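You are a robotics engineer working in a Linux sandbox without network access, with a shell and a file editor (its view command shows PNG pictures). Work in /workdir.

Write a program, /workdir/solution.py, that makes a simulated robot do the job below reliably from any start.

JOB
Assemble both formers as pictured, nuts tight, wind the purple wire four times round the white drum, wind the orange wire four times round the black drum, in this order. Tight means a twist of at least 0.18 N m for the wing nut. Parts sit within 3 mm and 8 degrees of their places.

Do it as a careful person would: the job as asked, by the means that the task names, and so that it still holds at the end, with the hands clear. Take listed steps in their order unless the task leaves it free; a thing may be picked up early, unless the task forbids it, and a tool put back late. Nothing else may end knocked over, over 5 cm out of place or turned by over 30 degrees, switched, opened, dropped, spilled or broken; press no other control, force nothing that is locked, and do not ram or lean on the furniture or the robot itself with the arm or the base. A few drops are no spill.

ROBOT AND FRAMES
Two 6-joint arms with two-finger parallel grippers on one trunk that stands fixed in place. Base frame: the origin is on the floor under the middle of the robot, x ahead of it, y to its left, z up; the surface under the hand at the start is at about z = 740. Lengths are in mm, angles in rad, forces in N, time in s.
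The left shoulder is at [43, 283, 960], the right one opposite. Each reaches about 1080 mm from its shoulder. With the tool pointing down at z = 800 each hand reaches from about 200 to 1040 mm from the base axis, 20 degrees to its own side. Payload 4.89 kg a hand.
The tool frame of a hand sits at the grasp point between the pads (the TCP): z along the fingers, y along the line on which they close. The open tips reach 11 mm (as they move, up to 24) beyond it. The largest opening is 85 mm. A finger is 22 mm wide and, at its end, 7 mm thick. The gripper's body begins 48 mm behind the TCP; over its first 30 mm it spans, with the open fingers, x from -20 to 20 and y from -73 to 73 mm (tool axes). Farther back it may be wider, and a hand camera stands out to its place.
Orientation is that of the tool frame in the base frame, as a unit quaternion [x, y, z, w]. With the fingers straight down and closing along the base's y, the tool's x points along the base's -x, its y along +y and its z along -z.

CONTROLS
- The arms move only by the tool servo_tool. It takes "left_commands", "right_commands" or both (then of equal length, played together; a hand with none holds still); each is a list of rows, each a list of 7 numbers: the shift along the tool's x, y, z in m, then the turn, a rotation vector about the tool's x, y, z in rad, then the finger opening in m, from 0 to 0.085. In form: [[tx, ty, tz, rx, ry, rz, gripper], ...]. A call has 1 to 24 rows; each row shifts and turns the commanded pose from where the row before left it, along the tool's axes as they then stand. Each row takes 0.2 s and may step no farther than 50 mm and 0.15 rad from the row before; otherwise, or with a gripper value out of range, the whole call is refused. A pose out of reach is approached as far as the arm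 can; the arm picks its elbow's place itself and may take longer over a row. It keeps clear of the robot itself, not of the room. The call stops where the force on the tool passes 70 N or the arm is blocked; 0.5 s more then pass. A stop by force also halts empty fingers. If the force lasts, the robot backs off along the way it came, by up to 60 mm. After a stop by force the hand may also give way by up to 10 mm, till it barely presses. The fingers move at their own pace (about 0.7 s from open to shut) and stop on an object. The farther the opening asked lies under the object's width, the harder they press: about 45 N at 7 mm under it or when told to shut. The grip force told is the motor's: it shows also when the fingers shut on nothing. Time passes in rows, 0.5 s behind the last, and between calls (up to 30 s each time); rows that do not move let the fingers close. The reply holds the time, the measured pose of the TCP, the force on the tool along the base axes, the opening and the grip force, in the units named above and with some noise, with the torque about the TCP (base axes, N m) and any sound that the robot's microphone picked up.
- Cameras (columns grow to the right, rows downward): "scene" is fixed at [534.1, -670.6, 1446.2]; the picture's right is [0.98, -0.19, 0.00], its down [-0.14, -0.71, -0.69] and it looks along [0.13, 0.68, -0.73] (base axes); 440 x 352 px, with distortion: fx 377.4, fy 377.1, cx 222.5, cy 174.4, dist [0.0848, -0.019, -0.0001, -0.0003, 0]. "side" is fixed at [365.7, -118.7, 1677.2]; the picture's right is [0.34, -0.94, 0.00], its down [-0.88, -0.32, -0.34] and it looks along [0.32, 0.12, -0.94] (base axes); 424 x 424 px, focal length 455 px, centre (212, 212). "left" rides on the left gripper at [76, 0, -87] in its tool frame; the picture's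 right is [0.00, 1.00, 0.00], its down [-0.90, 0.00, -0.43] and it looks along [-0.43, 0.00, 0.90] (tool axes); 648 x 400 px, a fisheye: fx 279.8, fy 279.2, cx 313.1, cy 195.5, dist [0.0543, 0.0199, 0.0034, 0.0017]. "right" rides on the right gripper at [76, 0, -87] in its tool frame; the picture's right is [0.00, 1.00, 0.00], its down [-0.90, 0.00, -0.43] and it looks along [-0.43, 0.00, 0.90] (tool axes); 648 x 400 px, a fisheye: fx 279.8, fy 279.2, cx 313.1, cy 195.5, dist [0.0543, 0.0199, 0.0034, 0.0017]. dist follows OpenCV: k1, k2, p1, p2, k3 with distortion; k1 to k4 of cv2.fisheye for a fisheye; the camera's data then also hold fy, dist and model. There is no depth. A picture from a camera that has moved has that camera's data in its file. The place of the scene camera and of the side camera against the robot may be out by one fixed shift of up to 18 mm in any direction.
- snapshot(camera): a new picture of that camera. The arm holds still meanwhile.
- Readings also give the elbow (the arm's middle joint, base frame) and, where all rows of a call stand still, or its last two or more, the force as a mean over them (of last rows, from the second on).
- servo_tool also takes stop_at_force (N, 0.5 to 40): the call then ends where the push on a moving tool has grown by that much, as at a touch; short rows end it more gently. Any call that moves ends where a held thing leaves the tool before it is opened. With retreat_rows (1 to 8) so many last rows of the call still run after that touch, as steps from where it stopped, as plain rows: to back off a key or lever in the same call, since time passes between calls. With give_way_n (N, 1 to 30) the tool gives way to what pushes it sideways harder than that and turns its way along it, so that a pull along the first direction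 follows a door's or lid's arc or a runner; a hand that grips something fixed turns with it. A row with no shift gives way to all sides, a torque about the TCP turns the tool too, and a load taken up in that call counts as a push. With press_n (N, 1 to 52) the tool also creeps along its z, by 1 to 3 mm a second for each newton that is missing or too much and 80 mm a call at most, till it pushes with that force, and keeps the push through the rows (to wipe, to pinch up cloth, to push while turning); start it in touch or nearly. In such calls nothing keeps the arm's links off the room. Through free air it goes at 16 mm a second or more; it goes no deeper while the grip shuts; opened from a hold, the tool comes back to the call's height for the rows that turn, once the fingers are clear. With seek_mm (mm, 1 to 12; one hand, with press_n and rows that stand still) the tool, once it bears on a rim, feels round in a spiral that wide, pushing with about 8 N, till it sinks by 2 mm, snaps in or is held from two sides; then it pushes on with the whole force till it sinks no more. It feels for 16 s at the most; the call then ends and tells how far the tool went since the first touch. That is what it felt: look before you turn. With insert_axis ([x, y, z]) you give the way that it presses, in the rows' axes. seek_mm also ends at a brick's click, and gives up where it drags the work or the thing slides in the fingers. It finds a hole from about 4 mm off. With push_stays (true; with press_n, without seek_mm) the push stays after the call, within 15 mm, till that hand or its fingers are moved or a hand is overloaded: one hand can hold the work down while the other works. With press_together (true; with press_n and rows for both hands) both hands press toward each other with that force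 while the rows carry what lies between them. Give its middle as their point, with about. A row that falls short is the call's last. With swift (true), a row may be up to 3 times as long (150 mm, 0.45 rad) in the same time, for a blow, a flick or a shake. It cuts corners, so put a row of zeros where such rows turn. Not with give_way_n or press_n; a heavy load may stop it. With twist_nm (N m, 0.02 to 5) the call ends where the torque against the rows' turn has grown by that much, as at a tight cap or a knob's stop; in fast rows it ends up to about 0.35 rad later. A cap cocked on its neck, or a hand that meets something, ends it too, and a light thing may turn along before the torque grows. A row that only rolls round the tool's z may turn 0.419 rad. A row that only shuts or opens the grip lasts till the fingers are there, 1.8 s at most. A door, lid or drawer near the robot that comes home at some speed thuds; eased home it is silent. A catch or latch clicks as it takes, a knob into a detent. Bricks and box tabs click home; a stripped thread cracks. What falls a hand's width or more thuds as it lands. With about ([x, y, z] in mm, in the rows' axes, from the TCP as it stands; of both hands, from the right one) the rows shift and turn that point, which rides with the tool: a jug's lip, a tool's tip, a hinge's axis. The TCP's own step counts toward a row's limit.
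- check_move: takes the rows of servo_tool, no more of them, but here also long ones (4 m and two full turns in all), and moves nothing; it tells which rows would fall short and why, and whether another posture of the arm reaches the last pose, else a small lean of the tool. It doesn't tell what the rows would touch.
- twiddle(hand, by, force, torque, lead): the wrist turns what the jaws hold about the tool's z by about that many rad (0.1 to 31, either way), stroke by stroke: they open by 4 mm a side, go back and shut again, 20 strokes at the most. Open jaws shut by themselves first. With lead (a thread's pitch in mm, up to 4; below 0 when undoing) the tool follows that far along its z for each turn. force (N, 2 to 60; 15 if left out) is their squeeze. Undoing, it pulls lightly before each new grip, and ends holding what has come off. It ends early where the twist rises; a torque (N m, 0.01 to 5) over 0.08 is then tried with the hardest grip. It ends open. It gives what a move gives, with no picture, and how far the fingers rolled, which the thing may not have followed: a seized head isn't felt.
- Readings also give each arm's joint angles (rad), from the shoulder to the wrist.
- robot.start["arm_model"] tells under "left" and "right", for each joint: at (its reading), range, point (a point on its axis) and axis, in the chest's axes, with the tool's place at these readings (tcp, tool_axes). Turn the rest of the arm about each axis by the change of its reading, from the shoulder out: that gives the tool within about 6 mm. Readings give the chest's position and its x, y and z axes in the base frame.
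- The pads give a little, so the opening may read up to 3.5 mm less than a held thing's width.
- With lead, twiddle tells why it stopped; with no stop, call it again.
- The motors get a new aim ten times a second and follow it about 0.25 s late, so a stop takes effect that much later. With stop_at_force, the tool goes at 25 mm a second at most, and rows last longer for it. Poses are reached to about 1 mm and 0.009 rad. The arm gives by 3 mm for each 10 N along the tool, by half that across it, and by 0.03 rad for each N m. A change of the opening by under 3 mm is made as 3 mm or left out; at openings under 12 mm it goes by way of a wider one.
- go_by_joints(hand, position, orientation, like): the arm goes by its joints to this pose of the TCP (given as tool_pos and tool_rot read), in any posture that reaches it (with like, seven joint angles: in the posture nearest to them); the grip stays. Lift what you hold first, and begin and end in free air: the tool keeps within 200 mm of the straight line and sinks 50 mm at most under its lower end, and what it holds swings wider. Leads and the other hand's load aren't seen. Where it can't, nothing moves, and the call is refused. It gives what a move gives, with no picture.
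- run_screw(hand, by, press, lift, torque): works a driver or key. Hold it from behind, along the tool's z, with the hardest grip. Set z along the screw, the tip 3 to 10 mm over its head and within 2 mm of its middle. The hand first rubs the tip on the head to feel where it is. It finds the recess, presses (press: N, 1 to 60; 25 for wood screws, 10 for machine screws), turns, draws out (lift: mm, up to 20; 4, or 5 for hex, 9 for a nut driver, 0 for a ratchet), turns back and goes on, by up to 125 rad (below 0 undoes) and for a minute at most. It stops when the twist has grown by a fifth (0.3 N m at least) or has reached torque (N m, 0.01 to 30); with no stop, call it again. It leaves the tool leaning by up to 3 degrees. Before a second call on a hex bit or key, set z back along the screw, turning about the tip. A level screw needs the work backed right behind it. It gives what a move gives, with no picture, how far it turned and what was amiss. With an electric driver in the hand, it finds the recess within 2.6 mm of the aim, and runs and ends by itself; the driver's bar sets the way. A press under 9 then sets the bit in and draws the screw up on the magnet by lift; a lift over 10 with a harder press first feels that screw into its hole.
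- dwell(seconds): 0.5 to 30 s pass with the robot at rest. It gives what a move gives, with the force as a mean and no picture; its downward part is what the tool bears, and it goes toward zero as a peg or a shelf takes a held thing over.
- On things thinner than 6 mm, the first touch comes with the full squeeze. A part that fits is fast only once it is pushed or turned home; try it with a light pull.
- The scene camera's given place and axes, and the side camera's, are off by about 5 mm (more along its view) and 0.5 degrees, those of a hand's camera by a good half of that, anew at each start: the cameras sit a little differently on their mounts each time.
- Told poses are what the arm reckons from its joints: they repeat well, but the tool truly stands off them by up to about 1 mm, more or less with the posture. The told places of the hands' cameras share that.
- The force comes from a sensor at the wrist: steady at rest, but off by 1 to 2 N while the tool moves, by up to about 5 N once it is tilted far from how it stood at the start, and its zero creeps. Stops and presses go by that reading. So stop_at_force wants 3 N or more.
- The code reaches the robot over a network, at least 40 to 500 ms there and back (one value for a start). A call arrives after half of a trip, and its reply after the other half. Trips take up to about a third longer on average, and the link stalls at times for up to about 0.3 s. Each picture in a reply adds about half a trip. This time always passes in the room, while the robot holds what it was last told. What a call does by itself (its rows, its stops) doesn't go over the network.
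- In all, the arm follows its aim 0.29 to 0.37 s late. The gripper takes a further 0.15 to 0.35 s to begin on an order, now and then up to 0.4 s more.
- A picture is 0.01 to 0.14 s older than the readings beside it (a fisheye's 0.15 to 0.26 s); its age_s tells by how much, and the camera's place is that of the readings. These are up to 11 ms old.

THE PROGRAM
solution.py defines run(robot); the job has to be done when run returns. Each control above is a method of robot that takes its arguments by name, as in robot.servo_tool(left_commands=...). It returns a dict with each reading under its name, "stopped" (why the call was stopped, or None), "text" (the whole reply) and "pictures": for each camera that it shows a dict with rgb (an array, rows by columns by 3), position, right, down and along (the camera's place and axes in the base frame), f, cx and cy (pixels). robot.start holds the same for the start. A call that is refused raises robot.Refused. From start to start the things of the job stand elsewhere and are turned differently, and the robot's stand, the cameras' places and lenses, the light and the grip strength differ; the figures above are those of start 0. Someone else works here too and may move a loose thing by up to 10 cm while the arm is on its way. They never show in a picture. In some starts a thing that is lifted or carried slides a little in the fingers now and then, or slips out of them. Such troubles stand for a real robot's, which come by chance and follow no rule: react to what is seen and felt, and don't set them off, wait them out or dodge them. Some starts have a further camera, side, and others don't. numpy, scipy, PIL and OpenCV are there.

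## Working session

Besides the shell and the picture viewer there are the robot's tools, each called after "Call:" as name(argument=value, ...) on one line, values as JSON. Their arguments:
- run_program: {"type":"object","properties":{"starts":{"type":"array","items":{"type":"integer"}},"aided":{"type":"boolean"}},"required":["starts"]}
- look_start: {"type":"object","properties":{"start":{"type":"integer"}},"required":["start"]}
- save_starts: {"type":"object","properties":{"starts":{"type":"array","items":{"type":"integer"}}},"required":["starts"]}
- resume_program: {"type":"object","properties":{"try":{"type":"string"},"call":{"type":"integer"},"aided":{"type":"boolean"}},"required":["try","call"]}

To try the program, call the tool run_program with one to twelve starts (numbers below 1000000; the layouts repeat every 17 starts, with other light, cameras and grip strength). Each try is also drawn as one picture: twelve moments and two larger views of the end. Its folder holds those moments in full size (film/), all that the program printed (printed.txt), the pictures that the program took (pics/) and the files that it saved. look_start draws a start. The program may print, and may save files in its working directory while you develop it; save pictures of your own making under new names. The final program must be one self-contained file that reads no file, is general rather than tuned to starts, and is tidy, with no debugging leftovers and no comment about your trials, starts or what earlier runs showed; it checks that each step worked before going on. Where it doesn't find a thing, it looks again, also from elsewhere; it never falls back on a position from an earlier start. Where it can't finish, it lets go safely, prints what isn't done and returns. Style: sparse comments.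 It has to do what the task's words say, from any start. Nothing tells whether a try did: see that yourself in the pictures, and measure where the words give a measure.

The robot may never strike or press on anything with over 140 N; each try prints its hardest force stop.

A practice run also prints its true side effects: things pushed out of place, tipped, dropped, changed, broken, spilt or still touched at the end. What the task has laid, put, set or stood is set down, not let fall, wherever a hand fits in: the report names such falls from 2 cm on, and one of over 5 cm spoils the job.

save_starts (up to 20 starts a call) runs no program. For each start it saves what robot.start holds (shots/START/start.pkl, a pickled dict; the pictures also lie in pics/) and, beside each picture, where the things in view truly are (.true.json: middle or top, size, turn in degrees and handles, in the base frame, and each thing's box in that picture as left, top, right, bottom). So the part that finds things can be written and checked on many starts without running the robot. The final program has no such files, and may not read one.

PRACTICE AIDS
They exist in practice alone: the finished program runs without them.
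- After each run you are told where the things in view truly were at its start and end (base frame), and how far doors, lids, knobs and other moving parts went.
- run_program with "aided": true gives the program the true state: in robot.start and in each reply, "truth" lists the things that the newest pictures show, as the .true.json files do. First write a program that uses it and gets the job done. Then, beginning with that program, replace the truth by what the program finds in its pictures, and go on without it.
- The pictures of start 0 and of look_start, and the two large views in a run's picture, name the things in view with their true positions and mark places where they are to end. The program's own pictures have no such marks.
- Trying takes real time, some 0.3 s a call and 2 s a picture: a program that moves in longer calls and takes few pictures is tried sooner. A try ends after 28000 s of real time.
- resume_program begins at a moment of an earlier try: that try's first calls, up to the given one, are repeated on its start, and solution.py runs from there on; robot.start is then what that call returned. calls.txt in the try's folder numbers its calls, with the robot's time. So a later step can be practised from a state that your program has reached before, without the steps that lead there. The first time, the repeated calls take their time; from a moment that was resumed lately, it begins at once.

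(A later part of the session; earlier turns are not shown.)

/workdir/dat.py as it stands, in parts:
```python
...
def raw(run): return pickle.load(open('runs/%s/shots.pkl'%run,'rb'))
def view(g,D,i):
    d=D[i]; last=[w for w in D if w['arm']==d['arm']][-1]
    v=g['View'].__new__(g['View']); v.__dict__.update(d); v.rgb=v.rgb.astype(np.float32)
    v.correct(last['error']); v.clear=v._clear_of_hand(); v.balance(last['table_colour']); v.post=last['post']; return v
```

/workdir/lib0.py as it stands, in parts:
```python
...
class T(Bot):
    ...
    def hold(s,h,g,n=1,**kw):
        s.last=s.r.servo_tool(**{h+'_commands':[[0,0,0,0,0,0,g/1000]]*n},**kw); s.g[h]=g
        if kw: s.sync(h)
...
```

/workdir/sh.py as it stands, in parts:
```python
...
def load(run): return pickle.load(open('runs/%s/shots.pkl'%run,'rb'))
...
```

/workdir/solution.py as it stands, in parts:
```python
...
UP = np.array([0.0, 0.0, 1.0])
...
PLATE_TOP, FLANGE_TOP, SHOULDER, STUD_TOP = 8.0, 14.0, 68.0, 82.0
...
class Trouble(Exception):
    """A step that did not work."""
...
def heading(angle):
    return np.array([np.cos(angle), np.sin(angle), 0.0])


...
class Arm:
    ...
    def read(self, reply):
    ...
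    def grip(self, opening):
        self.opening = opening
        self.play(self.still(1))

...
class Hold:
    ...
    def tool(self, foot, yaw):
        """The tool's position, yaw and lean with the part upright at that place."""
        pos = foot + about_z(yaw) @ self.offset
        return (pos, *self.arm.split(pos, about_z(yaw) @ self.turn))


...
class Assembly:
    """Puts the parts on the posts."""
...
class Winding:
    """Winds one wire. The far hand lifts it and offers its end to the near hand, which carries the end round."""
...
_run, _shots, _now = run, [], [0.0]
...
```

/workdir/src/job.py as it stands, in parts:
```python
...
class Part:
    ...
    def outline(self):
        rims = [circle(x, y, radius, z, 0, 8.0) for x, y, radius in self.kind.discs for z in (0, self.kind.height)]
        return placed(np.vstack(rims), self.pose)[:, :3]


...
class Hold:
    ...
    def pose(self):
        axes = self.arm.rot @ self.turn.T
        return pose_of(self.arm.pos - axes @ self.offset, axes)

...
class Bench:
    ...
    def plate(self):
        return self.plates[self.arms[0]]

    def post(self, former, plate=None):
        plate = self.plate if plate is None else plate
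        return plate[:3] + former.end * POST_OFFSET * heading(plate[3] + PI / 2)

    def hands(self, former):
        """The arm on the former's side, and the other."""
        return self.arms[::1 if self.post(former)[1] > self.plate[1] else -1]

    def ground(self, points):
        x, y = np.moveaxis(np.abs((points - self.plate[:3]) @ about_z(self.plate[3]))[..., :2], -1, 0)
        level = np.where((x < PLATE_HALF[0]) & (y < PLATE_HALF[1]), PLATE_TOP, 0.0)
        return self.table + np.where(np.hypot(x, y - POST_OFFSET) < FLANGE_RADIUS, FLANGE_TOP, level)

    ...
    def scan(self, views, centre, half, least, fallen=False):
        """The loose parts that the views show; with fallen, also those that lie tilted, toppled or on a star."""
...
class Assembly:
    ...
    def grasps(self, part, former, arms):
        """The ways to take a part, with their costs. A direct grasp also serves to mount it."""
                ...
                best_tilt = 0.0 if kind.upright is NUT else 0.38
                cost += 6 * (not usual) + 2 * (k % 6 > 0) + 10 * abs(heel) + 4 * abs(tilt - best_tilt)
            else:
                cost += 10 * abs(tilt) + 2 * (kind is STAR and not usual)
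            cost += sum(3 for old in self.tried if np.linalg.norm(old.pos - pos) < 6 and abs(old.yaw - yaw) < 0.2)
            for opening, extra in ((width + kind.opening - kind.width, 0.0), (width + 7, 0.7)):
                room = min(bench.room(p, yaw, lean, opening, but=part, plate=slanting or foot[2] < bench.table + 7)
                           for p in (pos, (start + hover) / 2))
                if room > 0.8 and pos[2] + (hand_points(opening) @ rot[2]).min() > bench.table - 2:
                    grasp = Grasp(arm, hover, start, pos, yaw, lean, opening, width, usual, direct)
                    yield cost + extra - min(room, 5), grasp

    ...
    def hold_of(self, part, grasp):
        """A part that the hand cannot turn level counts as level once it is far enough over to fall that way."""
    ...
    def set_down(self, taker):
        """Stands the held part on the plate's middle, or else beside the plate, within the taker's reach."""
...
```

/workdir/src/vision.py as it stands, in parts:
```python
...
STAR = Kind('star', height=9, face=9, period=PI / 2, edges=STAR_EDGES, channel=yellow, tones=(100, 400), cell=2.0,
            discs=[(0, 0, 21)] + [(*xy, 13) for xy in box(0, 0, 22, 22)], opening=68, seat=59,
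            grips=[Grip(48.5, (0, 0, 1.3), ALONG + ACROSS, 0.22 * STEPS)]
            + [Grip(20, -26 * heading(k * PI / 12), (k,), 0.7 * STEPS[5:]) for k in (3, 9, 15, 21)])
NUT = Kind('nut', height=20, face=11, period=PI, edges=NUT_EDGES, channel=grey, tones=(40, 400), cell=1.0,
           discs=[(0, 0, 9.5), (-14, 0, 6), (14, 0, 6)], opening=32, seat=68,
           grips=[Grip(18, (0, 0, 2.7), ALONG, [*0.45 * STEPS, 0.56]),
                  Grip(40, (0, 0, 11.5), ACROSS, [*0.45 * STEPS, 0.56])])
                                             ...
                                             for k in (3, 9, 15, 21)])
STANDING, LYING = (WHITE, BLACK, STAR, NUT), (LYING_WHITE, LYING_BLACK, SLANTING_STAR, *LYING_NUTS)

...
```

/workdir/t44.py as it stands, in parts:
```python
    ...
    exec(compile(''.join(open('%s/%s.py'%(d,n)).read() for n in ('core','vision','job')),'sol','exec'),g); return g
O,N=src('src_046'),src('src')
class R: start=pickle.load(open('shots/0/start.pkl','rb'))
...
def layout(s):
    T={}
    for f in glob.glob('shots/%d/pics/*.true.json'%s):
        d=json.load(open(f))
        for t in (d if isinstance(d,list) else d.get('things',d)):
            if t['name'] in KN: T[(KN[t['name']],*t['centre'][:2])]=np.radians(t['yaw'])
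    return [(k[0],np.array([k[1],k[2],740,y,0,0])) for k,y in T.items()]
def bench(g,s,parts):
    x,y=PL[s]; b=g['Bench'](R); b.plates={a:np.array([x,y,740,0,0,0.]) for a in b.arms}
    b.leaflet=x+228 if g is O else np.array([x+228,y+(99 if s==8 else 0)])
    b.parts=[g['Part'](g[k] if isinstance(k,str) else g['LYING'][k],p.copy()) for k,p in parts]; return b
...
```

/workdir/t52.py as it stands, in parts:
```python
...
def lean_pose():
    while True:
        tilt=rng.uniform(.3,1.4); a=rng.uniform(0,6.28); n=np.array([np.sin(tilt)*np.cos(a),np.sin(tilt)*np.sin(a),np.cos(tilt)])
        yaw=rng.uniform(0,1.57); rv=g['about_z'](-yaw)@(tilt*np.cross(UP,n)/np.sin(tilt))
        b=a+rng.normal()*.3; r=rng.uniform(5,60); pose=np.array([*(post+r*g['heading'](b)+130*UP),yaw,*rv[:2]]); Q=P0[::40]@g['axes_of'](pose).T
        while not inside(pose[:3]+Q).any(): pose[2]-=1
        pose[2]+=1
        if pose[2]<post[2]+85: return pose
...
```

```bash
cd /workdir && sed -i 's/\.min() > bench.table - 2:/.min() > bench.table:/' src/job.py && sed -i "s/src('src_046')/src('src_054')/; s/b.leaflet=x+228 if g is O else np.array/b.leaflet=np.array/" t44.py && cat > t53.py <<'E'
import sys; sys.argv=[sys.argv[0],sys.argv[1]]
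from t44 import *
import t52
np.set_printoptions(precision=2,suppress=True,linewidth=200)
g=N; rng=t52.rng; t=time.time(); n=0; none=[]; kinds=[0,0]
while time.time()-t<70:
    s=int(rng.integers(17)); L=[q for q in layout(s) if q[0]=='NUT']; b=bench(g,s,L)
    for f in b.formers: f.mounted.append(f.drum)
    f=b.formers[1]; pose=t52.lean_pose(); pose[:3]+=b.post(f)-t52.post
    p=g['Part'](g['SLANTING_STAR'],pose); b.parts.append(p); A=g['Assembly'](b)
    b.formers[0].mounted.append(g['STAR'])
    o=list(A.grasps(p,f,b.arms)); n+=1
    if not o: none.append((s,pose[:3]-b.post(f),round(np.hypot(*pose[4:]),2))); continue
    c,G=min(o,key=lambda t:t[0]); arm=G.arm; arm.pos,arm.yaw,arm.lean,arm.rot,arm.gap=G.pos,G.yaw,G.lean,g['attitude'](G.yaw,G.lean),G.width
    kinds[int(G.usual)]+=1
    b.parts.remove(p); A.hold=A.hold_of(p,G); load=(p.outline()-arm.pos)@arm.rot
    out={}
    def carry(pos,yaw,lean): out.update(pos=pos-22*g['UP'],yaw=yaw,lean=lean); raise StopIteration
    A.carry=carry
    try: A.set_down(b.hands(f)[0])
    except StopIteration: pass
    except g['Trouble'] as e: print(e); continue
    rot=g['attitude'](out['yaw'],out['lean']); P=out['pos']+load@rot.T; H=out['pos']+g['hand_points'](G.width+14)@rot.T
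    nrm=rot@arm.rot.T@g['axes_of'](pose)[:,2]
    cam=G.hover+arm.rot@arm.CAMERA-pose[:3]; cam/=np.linalg.norm(cam)
    if n<22: print(s,pose[:3]-b.post(f),'tilt %.2f'%np.hypot(*pose[4:]),arm.name[0],'w',G.width,'lean %.2f'%np.linalg.norm(G.lean),'cost %.1f'%c,'cam %.2f'%(cam@g['axes_of'](pose)[:,2]),'| down: lean %.2f'%np.linalg.norm(out['lean']),'slant %.2f'%np.arccos(nrm[2]),'low %.1f hand %.1f'%((P[:,2]-b.ground(P)).min(),(H[:,2]-b.ground(H)).min()),out['pos'][:2]-b.plate[:2])
print(n,kinds,len(none)); [print(x) for x in none[:12]]
E
python t53.py 3 > /tmp/a.txt 2>&1 & timeout 400 python t44.py same > /tmp/b.txt 2>&1; wait; cat /tmp/a.txt /tmp/b.txt
```

```text
/workdir/t53.py:26: RuntimeWarning: invalid value encountered in arccos
  if n<22: print(s,pose[:3]-b.post(f),'tilt %.2f'%np.hypot(*pose[4:]),arm.name[0],'w',G.width,'lean %.2f'%np.linalg.norm(G.lean),'cost %.1f'%c,'cam %.2f'%(cam@g['axes_of'](pose)[:,2]),'| down: lean %.2f'%np.linalg.norm(out['lean']),'slant %.2f'%np.arccos(nrm[2]),'low %.1f hand %.1f'%((P[:,2]-b.ground(P)).min(),(H[:,2]-b.ground(H)).min()),out['pos'][:2]-b.plate[:2])
13 [  5.27 -28.34  67.  ] tilt 0.56 r w 48.5 lean 0.56 cost 1.7 cam 0.87 | down: lean 0.00 slant 0.00 low -0.0 hand 4.2 [-14.  -8.]
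1 [-11.04  24.11  72.  ] tilt 0.83 l w 48.5 lean 0.83 cost 3.0 cam 0.88 | down: lean 0.00 slant nan low 0.0 hand 4.2 [-20. -16.]
15 [-18.78  -8.53  67.  ] tilt 0.77 l w 48.5 lean 0.77 cost 2.7 cam 0.94 | down: lean 0.00 slant 0.00 low 0.0 hand 4.2 [-20. -16.]
8 [-19.13 -55.33  35.  ] tilt 1.01 r w 20 lean 0.02 cost 3.4 cam 0.76 | down: lean 0.60 slant 0.40 low 0.0 hand 22.8 [-104.05   -9.63]
16 [47.28 -4.87 45.  ] tilt 0.65 r w 48.5 lean 0.59 cost 2.4 cam 0.82 | down: lean 0.06 slant 0.00 low -0.0 hand 3.6 [-15.    -8.58]
5 [-21.87 -35.07  53.  ] tilt 0.33 r w 48.5 lean 0.33 cost 0.1 cam 0.94 | down: lean 0.00 slant 0.00 low -0.0 hand 4.2 [-14.  -8.]
8 [-44.69   1.48  54.  ] tilt 0.53 r w 48.5 lean 0.53 cost 1.7 cam 0.96 | down: lean 0.00 slant 0.00 low 0.0 hand 4.2 [-14.  -8.]
15 [ 32.64 -38.01  40.  ] tilt 0.54 r w 48.5 lean 0.54 cost 1.4 cam 0.87 | down: lean 0.00 slant 0.00 low 0.0 hand 4.2 [-14.  -8.]
15 [ 22.84 -13.76  52.  ] tilt 1.13 r w 20 lean 0.18 cost 4.8 cam 0.77 | down: lean 0.60 slant 0.40 low 0.0 hand 22.8 [ 26.32 -26.32]
7 [24.27 47.02 28.  ] tilt 0.83 l w 20 lean 0.67 cost 9.0 cam 0.99 | down: lean 0.20 slant nan low 0.0 hand -0.0 [-8.22  5.78]
2 [-13.59   6.15  70.  ] tilt 0.92 l w 48.5 lean 0.86 cost 3.8 cam 0.99 | down: lean 0.05 slant nan low -0.0 hand 3.6 [-13.    -8.58]
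4 [  3.86 -15.85  70.  ] tilt 1.12 r w 20 lean 0.15 cost 4.3 cam 0.80 | down: lean 0.60 slant 0.40 low 0.0 hand 22.8 [-104.05    9.63]
4 [ 50.41 -29.45  19.  ] tilt 0.49 r w 48.5 lean 0.29 cost 2.1 cam 0.76 | down: lean 0.22 slant 0.00 low 0.0 hand 1.7 [-3.96 -2.29]
14 [ 6.42 -7.23 81.  ] tilt 1.17 r w 20 lean 0.63 cost 6.8 cam 0.89 | down: lean 0.60 slant 0.20 low 0.0 hand 9.6 [ 10.08 -37.62]
4 [ 17.28 -27.06  53.  ] tilt 0.54 r w 48.5 lean 0.54 cost 1.7 cam 0.87 | down: lean 0.00 slant nan low 0.0 hand 4.2 [-14.  -8.]
3 [34.72  4.18 46.  ] tilt 1.23 r w 20 lean 0.76 cost 7.3 cam 0.90 | down: lean 0.60 slant nan low 0.0 hand -4.2 [ 24.31 -18.27]
16 [-32.26 -26.62  51.  ] tilt 0.36 r w 48.5 lean 0.36 cost 0.2 cam 0.95 | down: lean 0.00 slant nan low 0.0 hand 4.2 [-14.  -8.]
12 [-31.37   7.4   45.  ] tilt 1.04 r w 48.5 lean 0.88 cost 5.7 cam 0.97 | down: lean 0.22 slant 0.00 low 0.0 hand 1.7 [-9.42 -8.  ]
10 [-6.03 -0.79 79.  ] tilt 0.83 l w 48.5 lean 0.83 cost 3.0 cam 0.95 | down: lean 0.00 slant 0.00 low -0.0 hand 4.2 [-20. -16.]
2 [ 6.2  25.17 53.  ] tilt 0.88 l w 48.5 lean 0.88 cost 3.8 cam 0.99 | down: lean 0.00 slant 0.00 low 0.0 hand 4.2 [-14.  -8.]
5 [-8.88  4.87 78.  ] tilt 0.73 r w 48.5 lean 0.73 cost 2.5 cam 0.90 | down: lean 0.00 slant 0.00 low 0.0 hand 4.2 [-14.  -8.]
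309 [114, 193] 2
(14, array([27.02, 36.36, 35.  ]), np.float64(0.87))
(9, array([23.38,  3.53, 56.  ]), np.float64(0.7))
0 2 [ 629. -172.  740.    7.] (np.float64(10.1), array([ 618., -172.,  768.]), np.float64(-0.81), array([ 0.21, -0.22]), 15) (np.float64(0.8), array([ 603., -171.,  765.]), np.float64(-3.16), array([0., 0.]), 20)
0 4 [558.  -55.  740.    5.8] (np.float64(-1.3), array([555., -53., 764.]), np.float64(2.63), array([0., 0.]), 40) (np.float64(-1.3), array([552., -57., 771.]), np.float64(2.63), array([0., 0.]), 28)
1 2 [ 584.  -129.   740.    -1.4] (np.float64(-1.6), array([ 588., -124.,  771.]), np.float64(1.77), array([0., 0.]), 28) (np.float64(-2.0), array([ 584., -129.,  762.]), np.float64(0.2), array([0., 0.]), 48.5)
2 2 [722.  -61.  740.    3.6] (np.float64(0.7), array([721., -67., 770.]), np.float64(0.44), array([0.27, 0.13]), 28) None
2 2 [ 6.51e+02 -6.20e+01  7.40e+02  6.00e-01] (np.float64(-1.4), array([645., -60., 771.]), np.float64(-2.54), array([0., 0.]), 28) (np.float64(-1.9), array([651., -62., 762.]), np.float64(0.61), array([0., 0.]), 48.5)
3 4 [594. -23. 740.   7.] (np.float64(-1.4), array([591., -26., 764.]), np.float64(-2.39), array([0., 0.]), 40) (np.float64(-1.4), array([594., -29., 771.]), np.float64(-2.39), array([0., 0.]), 28)
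4 4 [727.   31.  740.    6.4] (np.float64(-1.2), array([723.,  31., 764.]), np.float64(-3.05), array([0., 0.]), 40) (np.float64(-1.2), array([723.,  26., 771.]), np.float64(-3.05), array([0., 0.]), 28)
4 2 [665.  -51.  740.    2.7] (np.float64(-2.0), array([667., -57., 771.]), np.float64(-0.43), array([0., 0.]), 28) (np.float64(-2.0), array([665., -51., 762.]), np.float64(-0.43), array([0., 0.]), 48.5)
5 3 [789.    1.  740.    4.4] (np.float64(4.0), array([792.,   8., 768.]), np.float64(-0.36), array([0., 0.]), 15) (np.float64(-1.0), array([795.,   3., 771.]), np.float64(1.21), array([0., 0.]), 28)
5 3 [ 611.  -112.   740.     2.4] (np.float64(0.0), array([ 617., -111.,  771.]), np.float64(-0.44), array([0., 0.]), 28) (np.float64(-2.0), array([ 611., -118.,  771.]), np.float64(-0.7), array([0., 0.]), 28)
6 2 [731.   -7.  740.    2.6] (np.float64(2.7), array([725., -11., 770.]), np.float64(-0.31), array([ 0.29, -0.09]), 28) (np.float64(0.8), array([706., -13., 765.]), np.float64(-2.93), array([0., 0.]), 20)
6 2 [ 705.  -127.   740.     0.8] (np.float64(-1.5), array([ 699., -127.,  771.]), np.float64(-2.32), array([0., 0.]), 28) (np.float64(-1.2), array([ 705., -127.,  762.]), np.float64(-0.75), array([0., 0.]), 48.5)
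7 2 [ 677.  -211.   740.     1.5] (np.float64(4.0), array([ 677., -219.,  768.]), np.float64(-0.03), array([0., 0.]), 15) (np.float64(0.5), array([ 658., -229.,  765.]), np.float64(-2.38), array([0., 0.]), 20)
7 2 [ 644.  -153.   740.     3.5] (np.float64(-2.0), array([ 649., -156.,  771.]), np.float64(0.38), array([0., 0.]), 28) (np.float64(-1.8), array([ 644., -153.,  762.]), np.float64(-1.19), array([0., 0.]), 48.5)
8 3 [951. -55. 740.   4.] (np.float64(-0.9), array([947., -53., 770.]), np.float64(0.86), array([0.15, 0.17]), 28) (np.float64(-0.6), array([953., -60., 770.]), np.float64(0.86), array([0.2 , 0.23]), 28)
8 3 [676.   36.  740.   -2.3] (np.float64(-1.9), array([675.,  42., 771.]), np.float64(0.84), array([0., 0.]), 28) (np.float64(-1.9), array([682.,  36., 771.]), np.float64(0.84), array([0., 0.]), 28)
9 4 [693.  -35.  740.    3.9] (np.float64(-1.9), array([696., -32., 764.]), np.float64(0.76), array([0., 0.]), 40) (np.float64(-1.9), array([693., -29., 771.]), np.float64(0.76), array([0., 0.]), 28)
9 4 [ 642.  -124.   740.    -0.8] (np.float64(-1.4), array([ 639., -121.,  764.]), np.float64(2.33), array([0., 0.]), 40) (np.float64(-1.4), array([ 636., -124.,  771.]), np.float64(2.33), array([0., 0.]), 28)
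10 2 [566. -31. 740.   4.] (np.float64(-1.2), array([572., -31., 771.]), np.float64(0.89), array([0., 0.]), 28) (np.float64(-2.0), array([566., -31., 762.]), np.float64(-0.68), array([0., 0.]), 48.5)
10 3 [619.  -51.  740.    1.7] (np.float64(4.1), array([620., -59., 768.]), np.float64(0.18), array([0., 0.]), 15) (np.float64(0.9), array([615., -56., 771.]), np.float64(-1.39), array([0., 0.]), 28)
11 3 [ 624.  -111.   740.     0.9] (np.float64(5.4), array([ 616., -115.,  768.]), np.float64(-0.7), array([ 0.11, -0.1 ]), 15) (np.float64(2.8), array([ 618., -111.,  771.]), np.float64(-2.53), array([0., 0.]), 28)
11 3 [616.  -23.  740.    5.6] (np.float64(-1.4), array([610., -24., 771.]), np.float64(2.46), array([0., 0.]), 28) (np.float64(-0.1), array([616., -17., 771.]), np.float64(2.46), array([0., 0.]), 28)
12 2 [700.  -11.  740.    3.5] (np.float64(-2.0), array([705., -14., 771.]), np.float64(0.34), array([0., 0.]), 28) (np.float64(-2.0), array([700., -11., 762.]), np.float64(0.34), array([0., 0.]), 48.5)
12 2 [ 684.  -100.   740.     4.3] (np.float64(-1.7), array([690., -98., 771.]), np.float64(1.2), array([0., 0.]), 28) (np.float64(-2.0), array([ 684., -100.,  762.]), np.float64(-0.37), array([0., 0.]), 48.5)
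13 4 [587.   12.  740.    2.8] (np.float64(-2.0), array([591.,  11., 764.]), np.float64(-0.33), array([0., 0.]), 40) (np.float64(-2.0), array([592.,  15., 771.]), np.float64(-0.33), array([0., 0.]), 28)
13 4 [625.  173.  740.    3.5] (np.float64(2.7), array([623., 172., 766.]), np.float64(0.41), array([0.28, 0.12]), 40) (np.float64(0.7), array([620., 176., 770.]), np.float64(0.41), array([0.28, 0.12]), 28)
14 4 [ 681.  -112.   740.     2.6] (np.float64(-2.0), array([ 684., -114.,  764.]), np.float64(-0.52), array([0., 0.]), 40) (np.float64(-2.0), array([ 687., -110.,  771.]), np.float64(-0.52), array([0., 0.]), 28)
14 4 [ 700.  -182.   740.     3.3] (np.float64(-2.0), array([ 704., -181.,  764.]), np.float64(0.15), array([0., 0.]), 40) (np.float64(-2.0), array([ 703., -177.,  771.]), np.float64(0.15), array([0., 0.]), 28)
15 4 [ 629.  -132.   740.     1.3] (np.float64(-1.6), array([ 628., -136.,  764.]), np.float64(-1.89), array([0., 0.]), 40) (np.float64(-1.6), array([ 632., -137.,  771.]), np.float64(-1.89), array([0., 0.]), 28)
16 4 [ 6.01e+02  1.90e+01  7.40e+02 -5.00e-01] (np.float64(-1.4), array([598.,  21., 764.]), np.float64(2.63), array([0., 0.]), 40) (np.float64(-1.4), array([595.,  17., 771.]), np.float64(2.63), array([0., 0.]), 28)
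16 4 [637.   75.  740.    4.6] (np.float64(-1.7), array([637.,  79., 764.]), np.float64(1.47), array([0., 0.]), 40) (np.float64(-1.7), array([633.,  79., 771.]), np.float64(1.47), array([0., 0.]), 28)
204 31
```

```bash
cd /workdir && sed -i 's/(LYING_WHITE, LYING_BLACK, SLANTING_STAR, \*LYING_NUTS)/(LYING_WHITE, LYING_BLACK, *LYING_NUTS, SLANTING_STAR)/' src/vision.py && timeout 300 python t44.py same | tail -5; cat > xdrop.py <<'E'

Winding.run = lambda self: None
_over, _choose, _drops, _lost, _rng = Assembly.over_post, Assembly.choose, {}, [0], []


def _dropping(self, former, yaw):
    kind, arm = self.hold.kind, self.hold.arm
    if not _rng:
        _rng.append(np.random.default_rng(int(1000 * abs(arm.camera_error[:3]).sum())))
    n = _drops[kind, former] = _drops.get((kind, former), 0) + 1
    if n <= {STAR: 3}.get(kind, 1):
        r, a = _rng[0].uniform(*{STAR: (5, 32), NUT: (3, 25)}.get(kind, (4, 20))), _rng[0].uniform(0, 7)
        self.carry(*self.hold.tool(self.bench.post(former) + (STUD_TOP + 12) * UP + r * heading(a), yaw))
        print('DROP', kind.name, former.name, '%.0f %.1f' % (r, a), 'at %.0f s' % _now[0])
        arm.grip(kind.opening)
        arm.opening = kind.opening + 1
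        raise Trouble('dropped for practice')
    return _over(self, former, yaw)


def _choosing(self, kind, former):
    try:
        part = _choose(self, kind, former)
    except Trouble:
        _lost[0] += 1
        if _lost[0] > 1:
            raise RuntimeError('lost')
        raise
    _lost[0] = 0
    print('  chose', part.kind.name, part.pose - [*self.bench.post(former), 0, 0, 0], 'at %.0f s' % _now[0])
    return part


Assembly.over_post, Assembly.choose = _dropping, _choosing
E
python mk.py && cat xdrop.py >> solution.py && python -c "compile(open('solution.py').read(),'s','exec')"
```

```text
204 0
```

Call:
run_program(starts=[17,19,21,24], aided=true)

```text
start 17: the program ran to its end; ended at 1812 s after 917 calls; force stops 0; side effects: none; picture: runs/055_start17/film.png
truly, at the start (base frame, mm): white drum middle [861.0, -91.0, 762.0], turned 79.0 degrees; keeper star middle [843.0, 103.0, 744.0], turned -88.0 degrees; black drum middle [856.0, 19.0, 762.0], turned -75.0 degrees; keeper star middle [838.0, -199.0, 744.0], turned 164.0 degrees; wing nut middle [629.0, -172.0, 750.0], turned 90.0 degrees; wing nut middle [558.0, -55.0, 750.0], turned 122.0 degrees; purple wire middle [659.0, 235.0, 741.0]; orange wire middle [662.0, -383.0, 741.0]
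truly, at the end (base frame, mm): white drum middle [703.0, 35.0, 776.0], turned 90.0 degrees; keeper star middle [703.0, 35.0, 803.0], turned 0.0 degrees; black drum middle [703.0, -186.0, 776.0], turned -180.0 degrees; keeper star middle [703.0, -185.0, 803.0], turned 0.0 degrees; wing nut middle [703.0, -185.0, 818.0], turned 73.0 degrees; wing nut middle [703.0, 35.0, 818.0], turned 38.0 degrees; purple wire middle [659.0, 235.0, 741.0]; orange wire middle [662.0, -383.0, 741.0]
  chose white drum [ 157.19 -126.2    -0.02    1.37    0.      0.  ] at 79 s
DROP white drum large 5 0.5 at 112 s
Trying again: dropped for practice
  chose white drum [79.32 44.69  4.45  0.89  0.13  0.1 ] at 170 s
  chose white drum [   0.05 -110.      7.98    0.52    0.      0.  ] at 211 s
  chose black drum [152.57 204.2   -0.02   0.26   0.     0.  ] at 246 s
DROP black drum small 14 4.7 at 275 s
Trying again: dropped for practice
  chose toppled black drum [   6.04 -119.39   -0.37    1.63    0.     -0.01] at 334 s
  chose black drum [-15.21 101.3    7.98   3.14   0.     0.  ] at 392 s
Trying again: what the right hand held slipped out
  chose star [140.52  68.31  -0.02   0.05   0.     0.  ] at 468 s
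DROP star large 13 5.9 at 498 s
Trying again: dropped for practice
  chose star [ 78.85 -16.27   4.24   1.34   0.13   0.03] at 555 s
  chose star [   0.05 -110.      7.98    1.05    0.      0.  ] at 595 s
DROP star large 26 6.8 at 613 s
Trying again: dropped for practice
  chose star [102.69  17.38  -0.02   0.2    0.     0.  ] at 670 s
DROP star large 17 4.9 at 703 s
Trying again: dropped for practice
  chose star [-64.02 -89.75   5.83   0.77  -0.12  -0.13] at 759 s
  chose star [   0.05 -110.      7.98    1.05    0.      0.  ] at 804 s
  chose star [134.87 -14.01  -0.02   1.29   0.     0.  ] at 835 s
DROP star small 15 3.3 at 858 s
Trying again: dropped for practice
  chose star [-61.65 -24.09   9.36   0.92  -0.08  -0.17] at 916 s
  chose star [-20.05  94.     7.98   1.05   0.     0.  ] at 948 s
DROP star small 15 1.0 at 973 s
Trying again: dropped for practice
  chose star [ 6.22 46.49 13.98  1.33  0.    0.  ] at 1031 s
DROP star small 6 0.7 at 1072 s
Trying again: dropped for practice
  chose star [54.06 47.87  9.02  0.21  0.01  0.29] at 1131 s
  chose star [-15.21 101.3    7.98   0.52   0.     0.  ] at 1172 s
  chose nut [-146.03  -89.96   -0.02    2.14    0.      0.  ] at 1202 s
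DROP nut large 12 1.9 at 1227 s
Trying again: dropped for practice
  chose nut [  2.65 154.05  -0.02   0.68   0.     0.  ] at 1284 s
  chose nut [-78.28  13.45  -0.02   1.46   0.     0.  ] at 1472 s
  chose nut [ -1.21 109.3    7.98   1.57   0.     0.  ] at 1501 s
DROP nut small 20 4.1 at 1519 s
Trying again: dropped for practice
  chose nut [-10.98 -15.96  67.98   1.83   0.     0.  ] at 1576 s
  chose nut [ -1.21 109.3    7.98   1.57   0.     0.  ] at 1616 s
ended at 1812 s

start 19: the program ran to its end; ended at 489 s after 272 calls; force stops 0; side effects: none; picture: runs/055_start19/film.png
truly, at the start (base frame, mm): white drum middle [690.0, 75.0, 762.0], turned 57.0 degrees; keeper star middle [903.0, 125.0, 744.0], turned 157.0 degrees; black drum middle [952.0, 337.0, 762.0], turned 32.0 degrees; keeper star middle [959.0, -231.0, 744.0], turned 80.0 degrees; wing nut middle [722.0, -61.0, 750.0], turned 60.0 degrees; wing nut middle [651.0, -62.0, 750.0], turned 25.0 degrees; purple wire middle [759.0, 335.0, 741.0]; orange wire middle [762.0, -283.0, 741.0]
truly, at the end (base frame, mm): white drum middle [803.0, 135.0, 777.0], turned -90.0 degrees; keeper star middle [903.0, 125.0, 744.0], turned 157.0 degrees; black drum middle [708.0, -265.0, 762.0], turned -85.0 degrees; keeper star middle [959.0, -231.0, 744.0], turned 80.0 degrees; wing nut middle [720.0, -61.0, 750.0], turned -4.0 degrees; wing nut middle [651.0, -62.0, 750.0], turned 25.0 degrees; purple wire middle [759.0, 335.0, 741.0]; orange wire middle [762.0, -283.0, 741.0]; former leaflet middle [1132.0, 25.0, 873.0], turned -90.0 degrees
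 r = _f(*a, **k)
  File "solution.py", line 1318, in mount
    self.fetch(kind, former)
    ~~~~~~~~~~^^^^^^^^^^^^^^
  File "solution.py", line 1620, in g
    r = _f(*a, **k)
  File "solution.py", line 1308, in fetch
    if self.take(self.choose(kind, former), former).direct:
                 ~~~~~~~~~~~^^^^^^^^^^^^^^
  File "solution.py", line 1758, in _choosing
    part = _choose(self, kind, former)
  File "solution.py", line 1620, in g
    r = _f(*a, **k)
  File "solution.py", line 1053, in choose
    bench.search()
    ~~~~~~~~~~~~^^
  File "solution.py", line 1620, in g
    r = _f(*a, **k)
  File "solution.py", line 950, in search
    self.parts = self.scan(views, self.plate[:2] + (40, 0), (300, 560), 0.42, fallen=True)
                 ~~~~~~~~~^^^^^^^^^^^^^^^^^^^^^^^^^^^^^^^^^^^^^^^^^^^^^^^^^^^^^^^^^^^^^^^^
  File "solution.py", line 1620, in g
    r = _f(*a, **k)
  File "solution.py", line 965, in scan
    hits = [hit for grid in grids for hit in find_parts(views, kind, grid, least, tilted=fallen)]
                                             ~~~~~~~~~~^^^^^^^^^^^^^^^^^^^^^^^^^^^^^^^^^^^^^^^^^
  File "solution.py", line 607, in find_parts
    return {NUT: find_lying_nuts, STAR: find_slanting_stars}.get(kind.upright, find_lying_drums)(views, kind, grid)
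           ~~~~~~~~~~~~~~~~~~~~~~~~~~~~~~~~~~~~~~~~~~~~~~~~~~~~~~~~~~~~~~~~~~~~~~~~~~~~~~~~~~~~~^^^^^^^^^^^^^^^^^^^
  File "solution.py", line 643, in find_lying_drums
    pose, share = refine(near, kind, start, (10, 6, 3, 2), (15, 15, 5, 0.5, 0, 0.15))
                  ~~~~~~^^^^^^^^^^^^^^^^^^^^^^^^^^^^^^^^^^^^^^^^^^^^^^^^^^^^^^^^^^^^^
  File "solution.py", line 1652, in refine
    r = _refine(views, kind, pose, *a, **k)
  File "solution.py", line 579, in refine
    return fit(views, kind.channel, outline, pose, np.array(spread, float), reaches)[:2]
           ~~~^^^^^^^^^^^^^^^^^^^^^^^^^^^^^^^^^^^^^^^^^^^^^^^^^^^^^^^^^^^^^^^^^^^^^^
  File "solution.py", line 390, in fit
    good, pixels, across, seen = find_edges(view, channel(view), placed(edges, state), axis, reach)
                                 ~~~~~~~~~~^^^^^^^^^^^^^^^^^^^^^^^^^^^^^^^^^^^^^^^^^^^^^^^^^^^^^^^^
  File "solution.py", line 353, in find_edges
    profile = cv2.remap(image, line, None, cv2.INTER_CUBIC)
cv2.error: OpenCV(4.12.0) /io/opencv/modules/imgproc/src/imgwarp.cpp:1713: error: (-215:Assertion failed) dst.cols < SHRT_MAX && dst.rows < SHRT_MAX && src.cols < SHRT_MAX && src.rows < SHRT_MAX in function 'remap'

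ended at 489 s

start 21: the program ran to its end; ended at 379 s after 214 calls; force stops 0; side effects: former drum black on the floor; picture: runs/055_start21/film.png
truly, at the start (base frame, mm): white drum middle [891.0, -148.0, 762.0], turned -178.0 degrees; keeper star middle [932.0, 183.0, 744.0], turned -177.0 degrees; black drum middle [904.0, -5.0, 762.0], turned -91.0 degrees; keeper star middle [932.0, -249.0, 744.0], turned 174.0 degrees; wing nut middle [727.0, 31.0, 750.0], turned 117.0 degrees; wing nut middle [665.0, -50.0, 750.0], turned -25.0 degrees; purple wire middle [759.0, 235.0, 741.0]; orange wire middle [762.0, -383.0, 741.0]
truly, at the end (base frame, mm): white drum middle [803.0, 35.0, 777.0], turned -180.0 degrees; keeper star middle [932.0, 183.0, 744.0], turned -177.0 degrees; black drum middle [260.0, -41.0, 21.0], turned -22.0 degrees; keeper star middle [932.0, -249.0, 744.0], turned 174.0 degrees; wing nut middle [727.0, 31.0, 750.0], turned 117.0 degrees; wing nut middle [665.0, -50.0, 750.0], turned -25.0 degrees; purple wire middle [759.0, 236.0, 741.0]; orange wire middle [762.0, -383.0, 741.0]; former leaflet middle [1132.0, -75.0, 873.0], turned -90.0 degrees
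*a, **k)
  File "solution.py", line 1318, in mount
    self.fetch(kind, former)
    ~~~~~~~~~~^^^^^^^^^^^^^^
  File "solution.py", line 1620, in g
    r = _f(*a, **k)
  File "solution.py", line 1308, in fetch
    if self.take(self.choose(kind, former), former).direct:
                 ~~~~~~~~~~~^^^^^^^^^^^^^^
  File "solution.py", line 1758, in _choosing
    part = _choose(self, kind, former)
  File "solution.py", line 1620, in g
    r = _f(*a, **k)
  File "solution.py", line 1053, in choose
    bench.search()
    ~~~~~~~~~~~~^^
  File "solution.py", line 1620, in g
    r = _f(*a, **k)
  File "solution.py", line 950, in search
    self.parts = self.scan(views, self.plate[:2] + (40, 0), (300, 560), 0.42, fallen=True)
                 ~~~~~~~~~^^^^^^^^^^^^^^^^^^^^^^^^^^^^^^^^^^^^^^^^^^^^^^^^^^^^^^^^^^^^^^^^
  File "solution.py", line 1620, in g
    r = _f(*a, **k)
  File "solution.py", line 965, in scan
    hits = [hit for grid in grids for hit in find_parts(views, kind, grid, least, tilted=fallen)]
                                             ~~~~~~~~~~^^^^^^^^^^^^^^^^^^^^^^^^^^^^^^^^^^^^^^^^^
  File "solution.py", line 607, in find_parts
    return {NUT: find_lying_nuts, STAR: find_slanting_stars}.get(kind.upright, find_lying_drums)(views, kind, grid)
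           ~~~~~~~~~~~~~~~~~~~~~~~~~~~~~~~~~~~~~~~~~~~~~~~~~~~~~~~~~~~~~~~~~~~~~~~~~~~~~~~~~~~~~^^^^^^^^^^^^^^^^^^^
  File "solution.py", line 643, in find_lying_drums
    pose, share = refine(near, kind, start, (10, 6, 3, 2), (15, 15, 5, 0.5, 0, 0.15))
                  ~~~~~~^^^^^^^^^^^^^^^^^^^^^^^^^^^^^^^^^^^^^^^^^^^^^^^^^^^^^^^^^^^^^
  File "solution.py", line 1652, in refine
    r = _refine(views, kind, pose, *a, **k)
  File "solution.py", line 579, in refine
    return fit(views, kind.channel, outline, pose, np.array(spread, float), reaches)[:2]
           ~~~^^^^^^^^^^^^^^^^^^^^^^^^^^^^^^^^^^^^^^^^^^^^^^^^^^^^^^^^^^^^^^^^^^^^^^
  File "solution.py", line 390, in fit
    good, pixels, across, seen = find_edges(view, channel(view), placed(edges, state), axis, reach)
                                 ~~~~~~~~~~^^^^^^^^^^^^^^^^^^^^^^^^^^^^^^^^^^^^^^^^^^^^^^^^^^^^^^^^
  File "solution.py", line 352, in find_edges
    line = (pixels[:, None] + offsets[:, None] * across[:, None]).astype(np.float32)
                              ~~~~~~~~~~~~~~~~~^~~~~~~~~~~~~~~~~
numpy._core._exceptions._ArrayMemoryError: Unable to allocate 5.27 GiB for an array with shape (46002, 7693, 2) and data type float64
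ended at 379 s

start 24: the program ran to its end; ended at 408 s after 211 calls; force stops 0; side effects: former drum black on the floor; picture: runs/055_start24/film.png
truly, at the start (base frame, mm): white drum middle [920.0, -221.0, 762.0], turned 105.0 degrees; keeper star middle [870.0, -6.0, 744.0], turned -49.0 degrees; black drum middle [839.0, -133.0, 762.0], turned -152.0 degrees; keeper star middle [891.0, -334.0, 744.0], turned 172.0 degrees; wing nut middle [677.0, -211.0, 750.0], turned -27.0 degrees; wing nut middle [644.0, -153.0, 750.0], turned 150.0 degrees; purple wire middle [709.0, 185.0, 741.0]; orange wire middle [712.0, -433.0, 741.0]
truly, at the end (base frame, mm): white drum middle [753.0, -15.0, 777.0], turned 90.0 degrees; keeper star middle [870.0, -6.0, 744.0], turned -49.0 degrees; black drum middle [302.0, 239.0, 21.0], turned 179.0 degrees; keeper star middle [891.0, -334.0, 744.0], turned 172.0 degrees; wing nut middle [671.0, -214.0, 750.0], turned -32.0 degrees; wing nut middle [644.0, -153.0, 750.0], turned 150.0 degrees; purple wire middle [708.0, 186.0, 741.0]; orange wire middle [712.0, -433.0, 741.0]; former leaflet middle [1077.0, -135.0, 873.0], turned -88.0 degrees
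  chose white drum [ 167.12 -205.67    0.34    0.26    0.      0.  ] at 79 s
DROP white drum large 11 3.0 at 112 s
Trying again: dropped for practice
  chose white drum [-114.03   19.73    1.63    1.17    0.03    0.02] at 170 s
  chose white drum [  -0.07 -110.      8.34    1.05    0.      0.  ] at 216 s
  chose black drum [ 86.33 102.03   0.34   0.49   0.     0.  ] at 248 s
DROP black drum small 12 2.5 at 274 s
Trying again: dropped for practice
Trying again: no black drum was found
Traceback (most recent call last):
  File "solution.py", line 1758, in _choosing
    part = _choose(self, kind, former)
  File "solution.py", line 1620, in g
    r = _f(*a, **k)
  File "solution.py", line 1056, in choose
    raise Trouble('no %s was found' % kind.name)
<run_path>.Trouble: no black drum was found

During handling of the above exception, another exception occurred:

Traceback (most recent call last):
  File "solution.py", line 1730, in run
    _run(_Spy(robot))
    ~~~~^^^^^^^^^^^^^
  File "solution.py", line 1568, in run
    step()
    ~~~~^^
  File "solution.py", line 1620, in g
    r = _f(*a, **k)
  File "solution.py", line 1318, in mount
    self.fetch(kind, former)
    ~~~~~~~~~~^^^^^^^^^^^^^^
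  File "solution.py", line 1620, in g
    r = _f(*a, **k)
  File "solution.py", line 1308, in fetch
    if self.take(self.choose(kind, former), former).direct:
                 ~~~~~~~~~~~^^^^^^^^^^^^^^
  File "solution.py", line 1762, in _choosing
    raise RuntimeError('lost')
RuntimeError: lost
ended at 407 s
```

```bash
cd /workdir; cat > t54.py <<'E'
from dat import *
import sys,time,resource
resource.setrlimit(resource.RLIMIT_AS,(3<<30,3<<30))
np.set_printoptions(precision=2,suppress=True,linewidth=200)
def src(d):
    g={"__name__":"__main__"}
    exec(compile(''.join(open('%s/%s.py'%(d,n)).read() for n in ('core','vision','job')),'sol','exec'),g); return g
g=src(sys.argv[1])
class R: start=pickle.load(open('shots/0/start.pkl','rb'))
for run in ('055_start19','055_start21'):
    D=raw(run); V=[view(g,D,i) for i in range(len(D)-10,len(D))]
    b=g['Bench'](R); p,q=V[0].post; pl=np.array([*(p+q)/2,0,0,0]); b.plates={a:pl for a in b.arms}; b.table=pl[2]; b.leaflet=pl[:2]+(228,0); b.formers[0].mounted.append(g['WHITE'])
    fe=g['find_edges']; pe=g['placed']; last=[None]
    def placed(e,pose): last[0]=pose.copy(); return pe(e,pose)
    g['placed']=placed
    try: print(run,[(p.kind.name,p.pose) for p in b.scan(V,pl[:2]+(40,0),(300,560),0.42,fallen=True)])
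    except BaseException as e: print(run,type(e),last[0])
    g['placed']=pe
E
python t54.py src; python t54.py src_054;  cut -c1-150 runs/055_start19/printed.txt | head -12;  cut -c1-150 runs/055_start21/printed.txt | head -12
```

```text
055_start19 <class 'numpy._core._exceptions._ArrayMemoryError'> [1099.36 -171.14  720.03    1.53    0.     -1.4    -0.03    0.      0.      0.      0.      0.      0.  ]
055_start21 [('star', array([ 931.76, -249.26,  739.22,    1.47,    0.  ,    0.  ])), ('star', array([931.27, 183.6 , 739.22,   0.06,   0.  ,   0.  ])), ('nut', array([664.63, -50.4 , 739.22,   2.7 ,   0.  ,   0.  ])), ('nut', array([726.49,  31.69, 739.22,   2.03,   0.  ,   0.  ]))]
055_start19 <class 'cv2.error'> [1099.36 -171.14  720.03    1.53    0.     -1.4    -0.03    0.      0.      0.      0.      0.      0.  ]
055_start21 [('star', array([ 931.76, -249.26,  739.22,    1.47,    0.  ,    0.  ])), ('star', array([931.27, 183.6 , 739.22,   0.06,   0.  ,   0.  ])), ('nut', array([664.63, -50.4 , 739.22,   2.7 ,   0.  ,   0.  ])), ('nut', array([726.49,  31.69, 739.22,   2.03,   0.  ,   0.  ]))]
  chose white drum [-113.46  -59.26    0.15    0.99    0.      0.  ] at 69 s
Trying again: the white drum was not gripped well
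  chose white drum [-113.2   -59.3     0.15    0.99    0.      0.  ] at 106 s
DROP white drum large 11 5.2 at 134 s
Trying again: dropped for practice
  chose white drum [  44.74 -102.39    8.15    0.42    0.      0.  ] at 182 s
Trying again: what the left hand held slipped out
  chose white drum [  46.   -103.95    8.15    0.37    0.      0.  ] at 258 s
Trying again: the white drum would not go on the post
  chose white drum [   0.03 -110.      8.15    5.76    0.      0.  ] at 362 s
  chose black drum [148.39 422.1    0.15   0.56   0.     0.  ] at 392 s
  chose black drum [ -0.03 110.     8.15   0.     0.     0.  ] at 416 s
  chose white drum [  89.1  -183.28    0.71    0.04    0.      0.  ] at 73 s
DROP white drum large 8 1.4 at 104 s
Trying again: dropped for practice
  chose white drum [ -2.32 131.55   3.42   0.14  -0.01   0.01] at 157 s
  chose black drum [100.86 179.82   0.71  -0.01   0.     0.  ] at 210 s
  chose black drum [ -0.12 110.     8.71   0.     0.     0.  ] at 233 s
DROP black drum small 20 3.0 at 258 s
Trying again: dropped for practice
Trying again: no black drum was found
Traceback (most recent call last):
  File "solution.py", line 1730, in run
    _run(_Spy(robot))
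```

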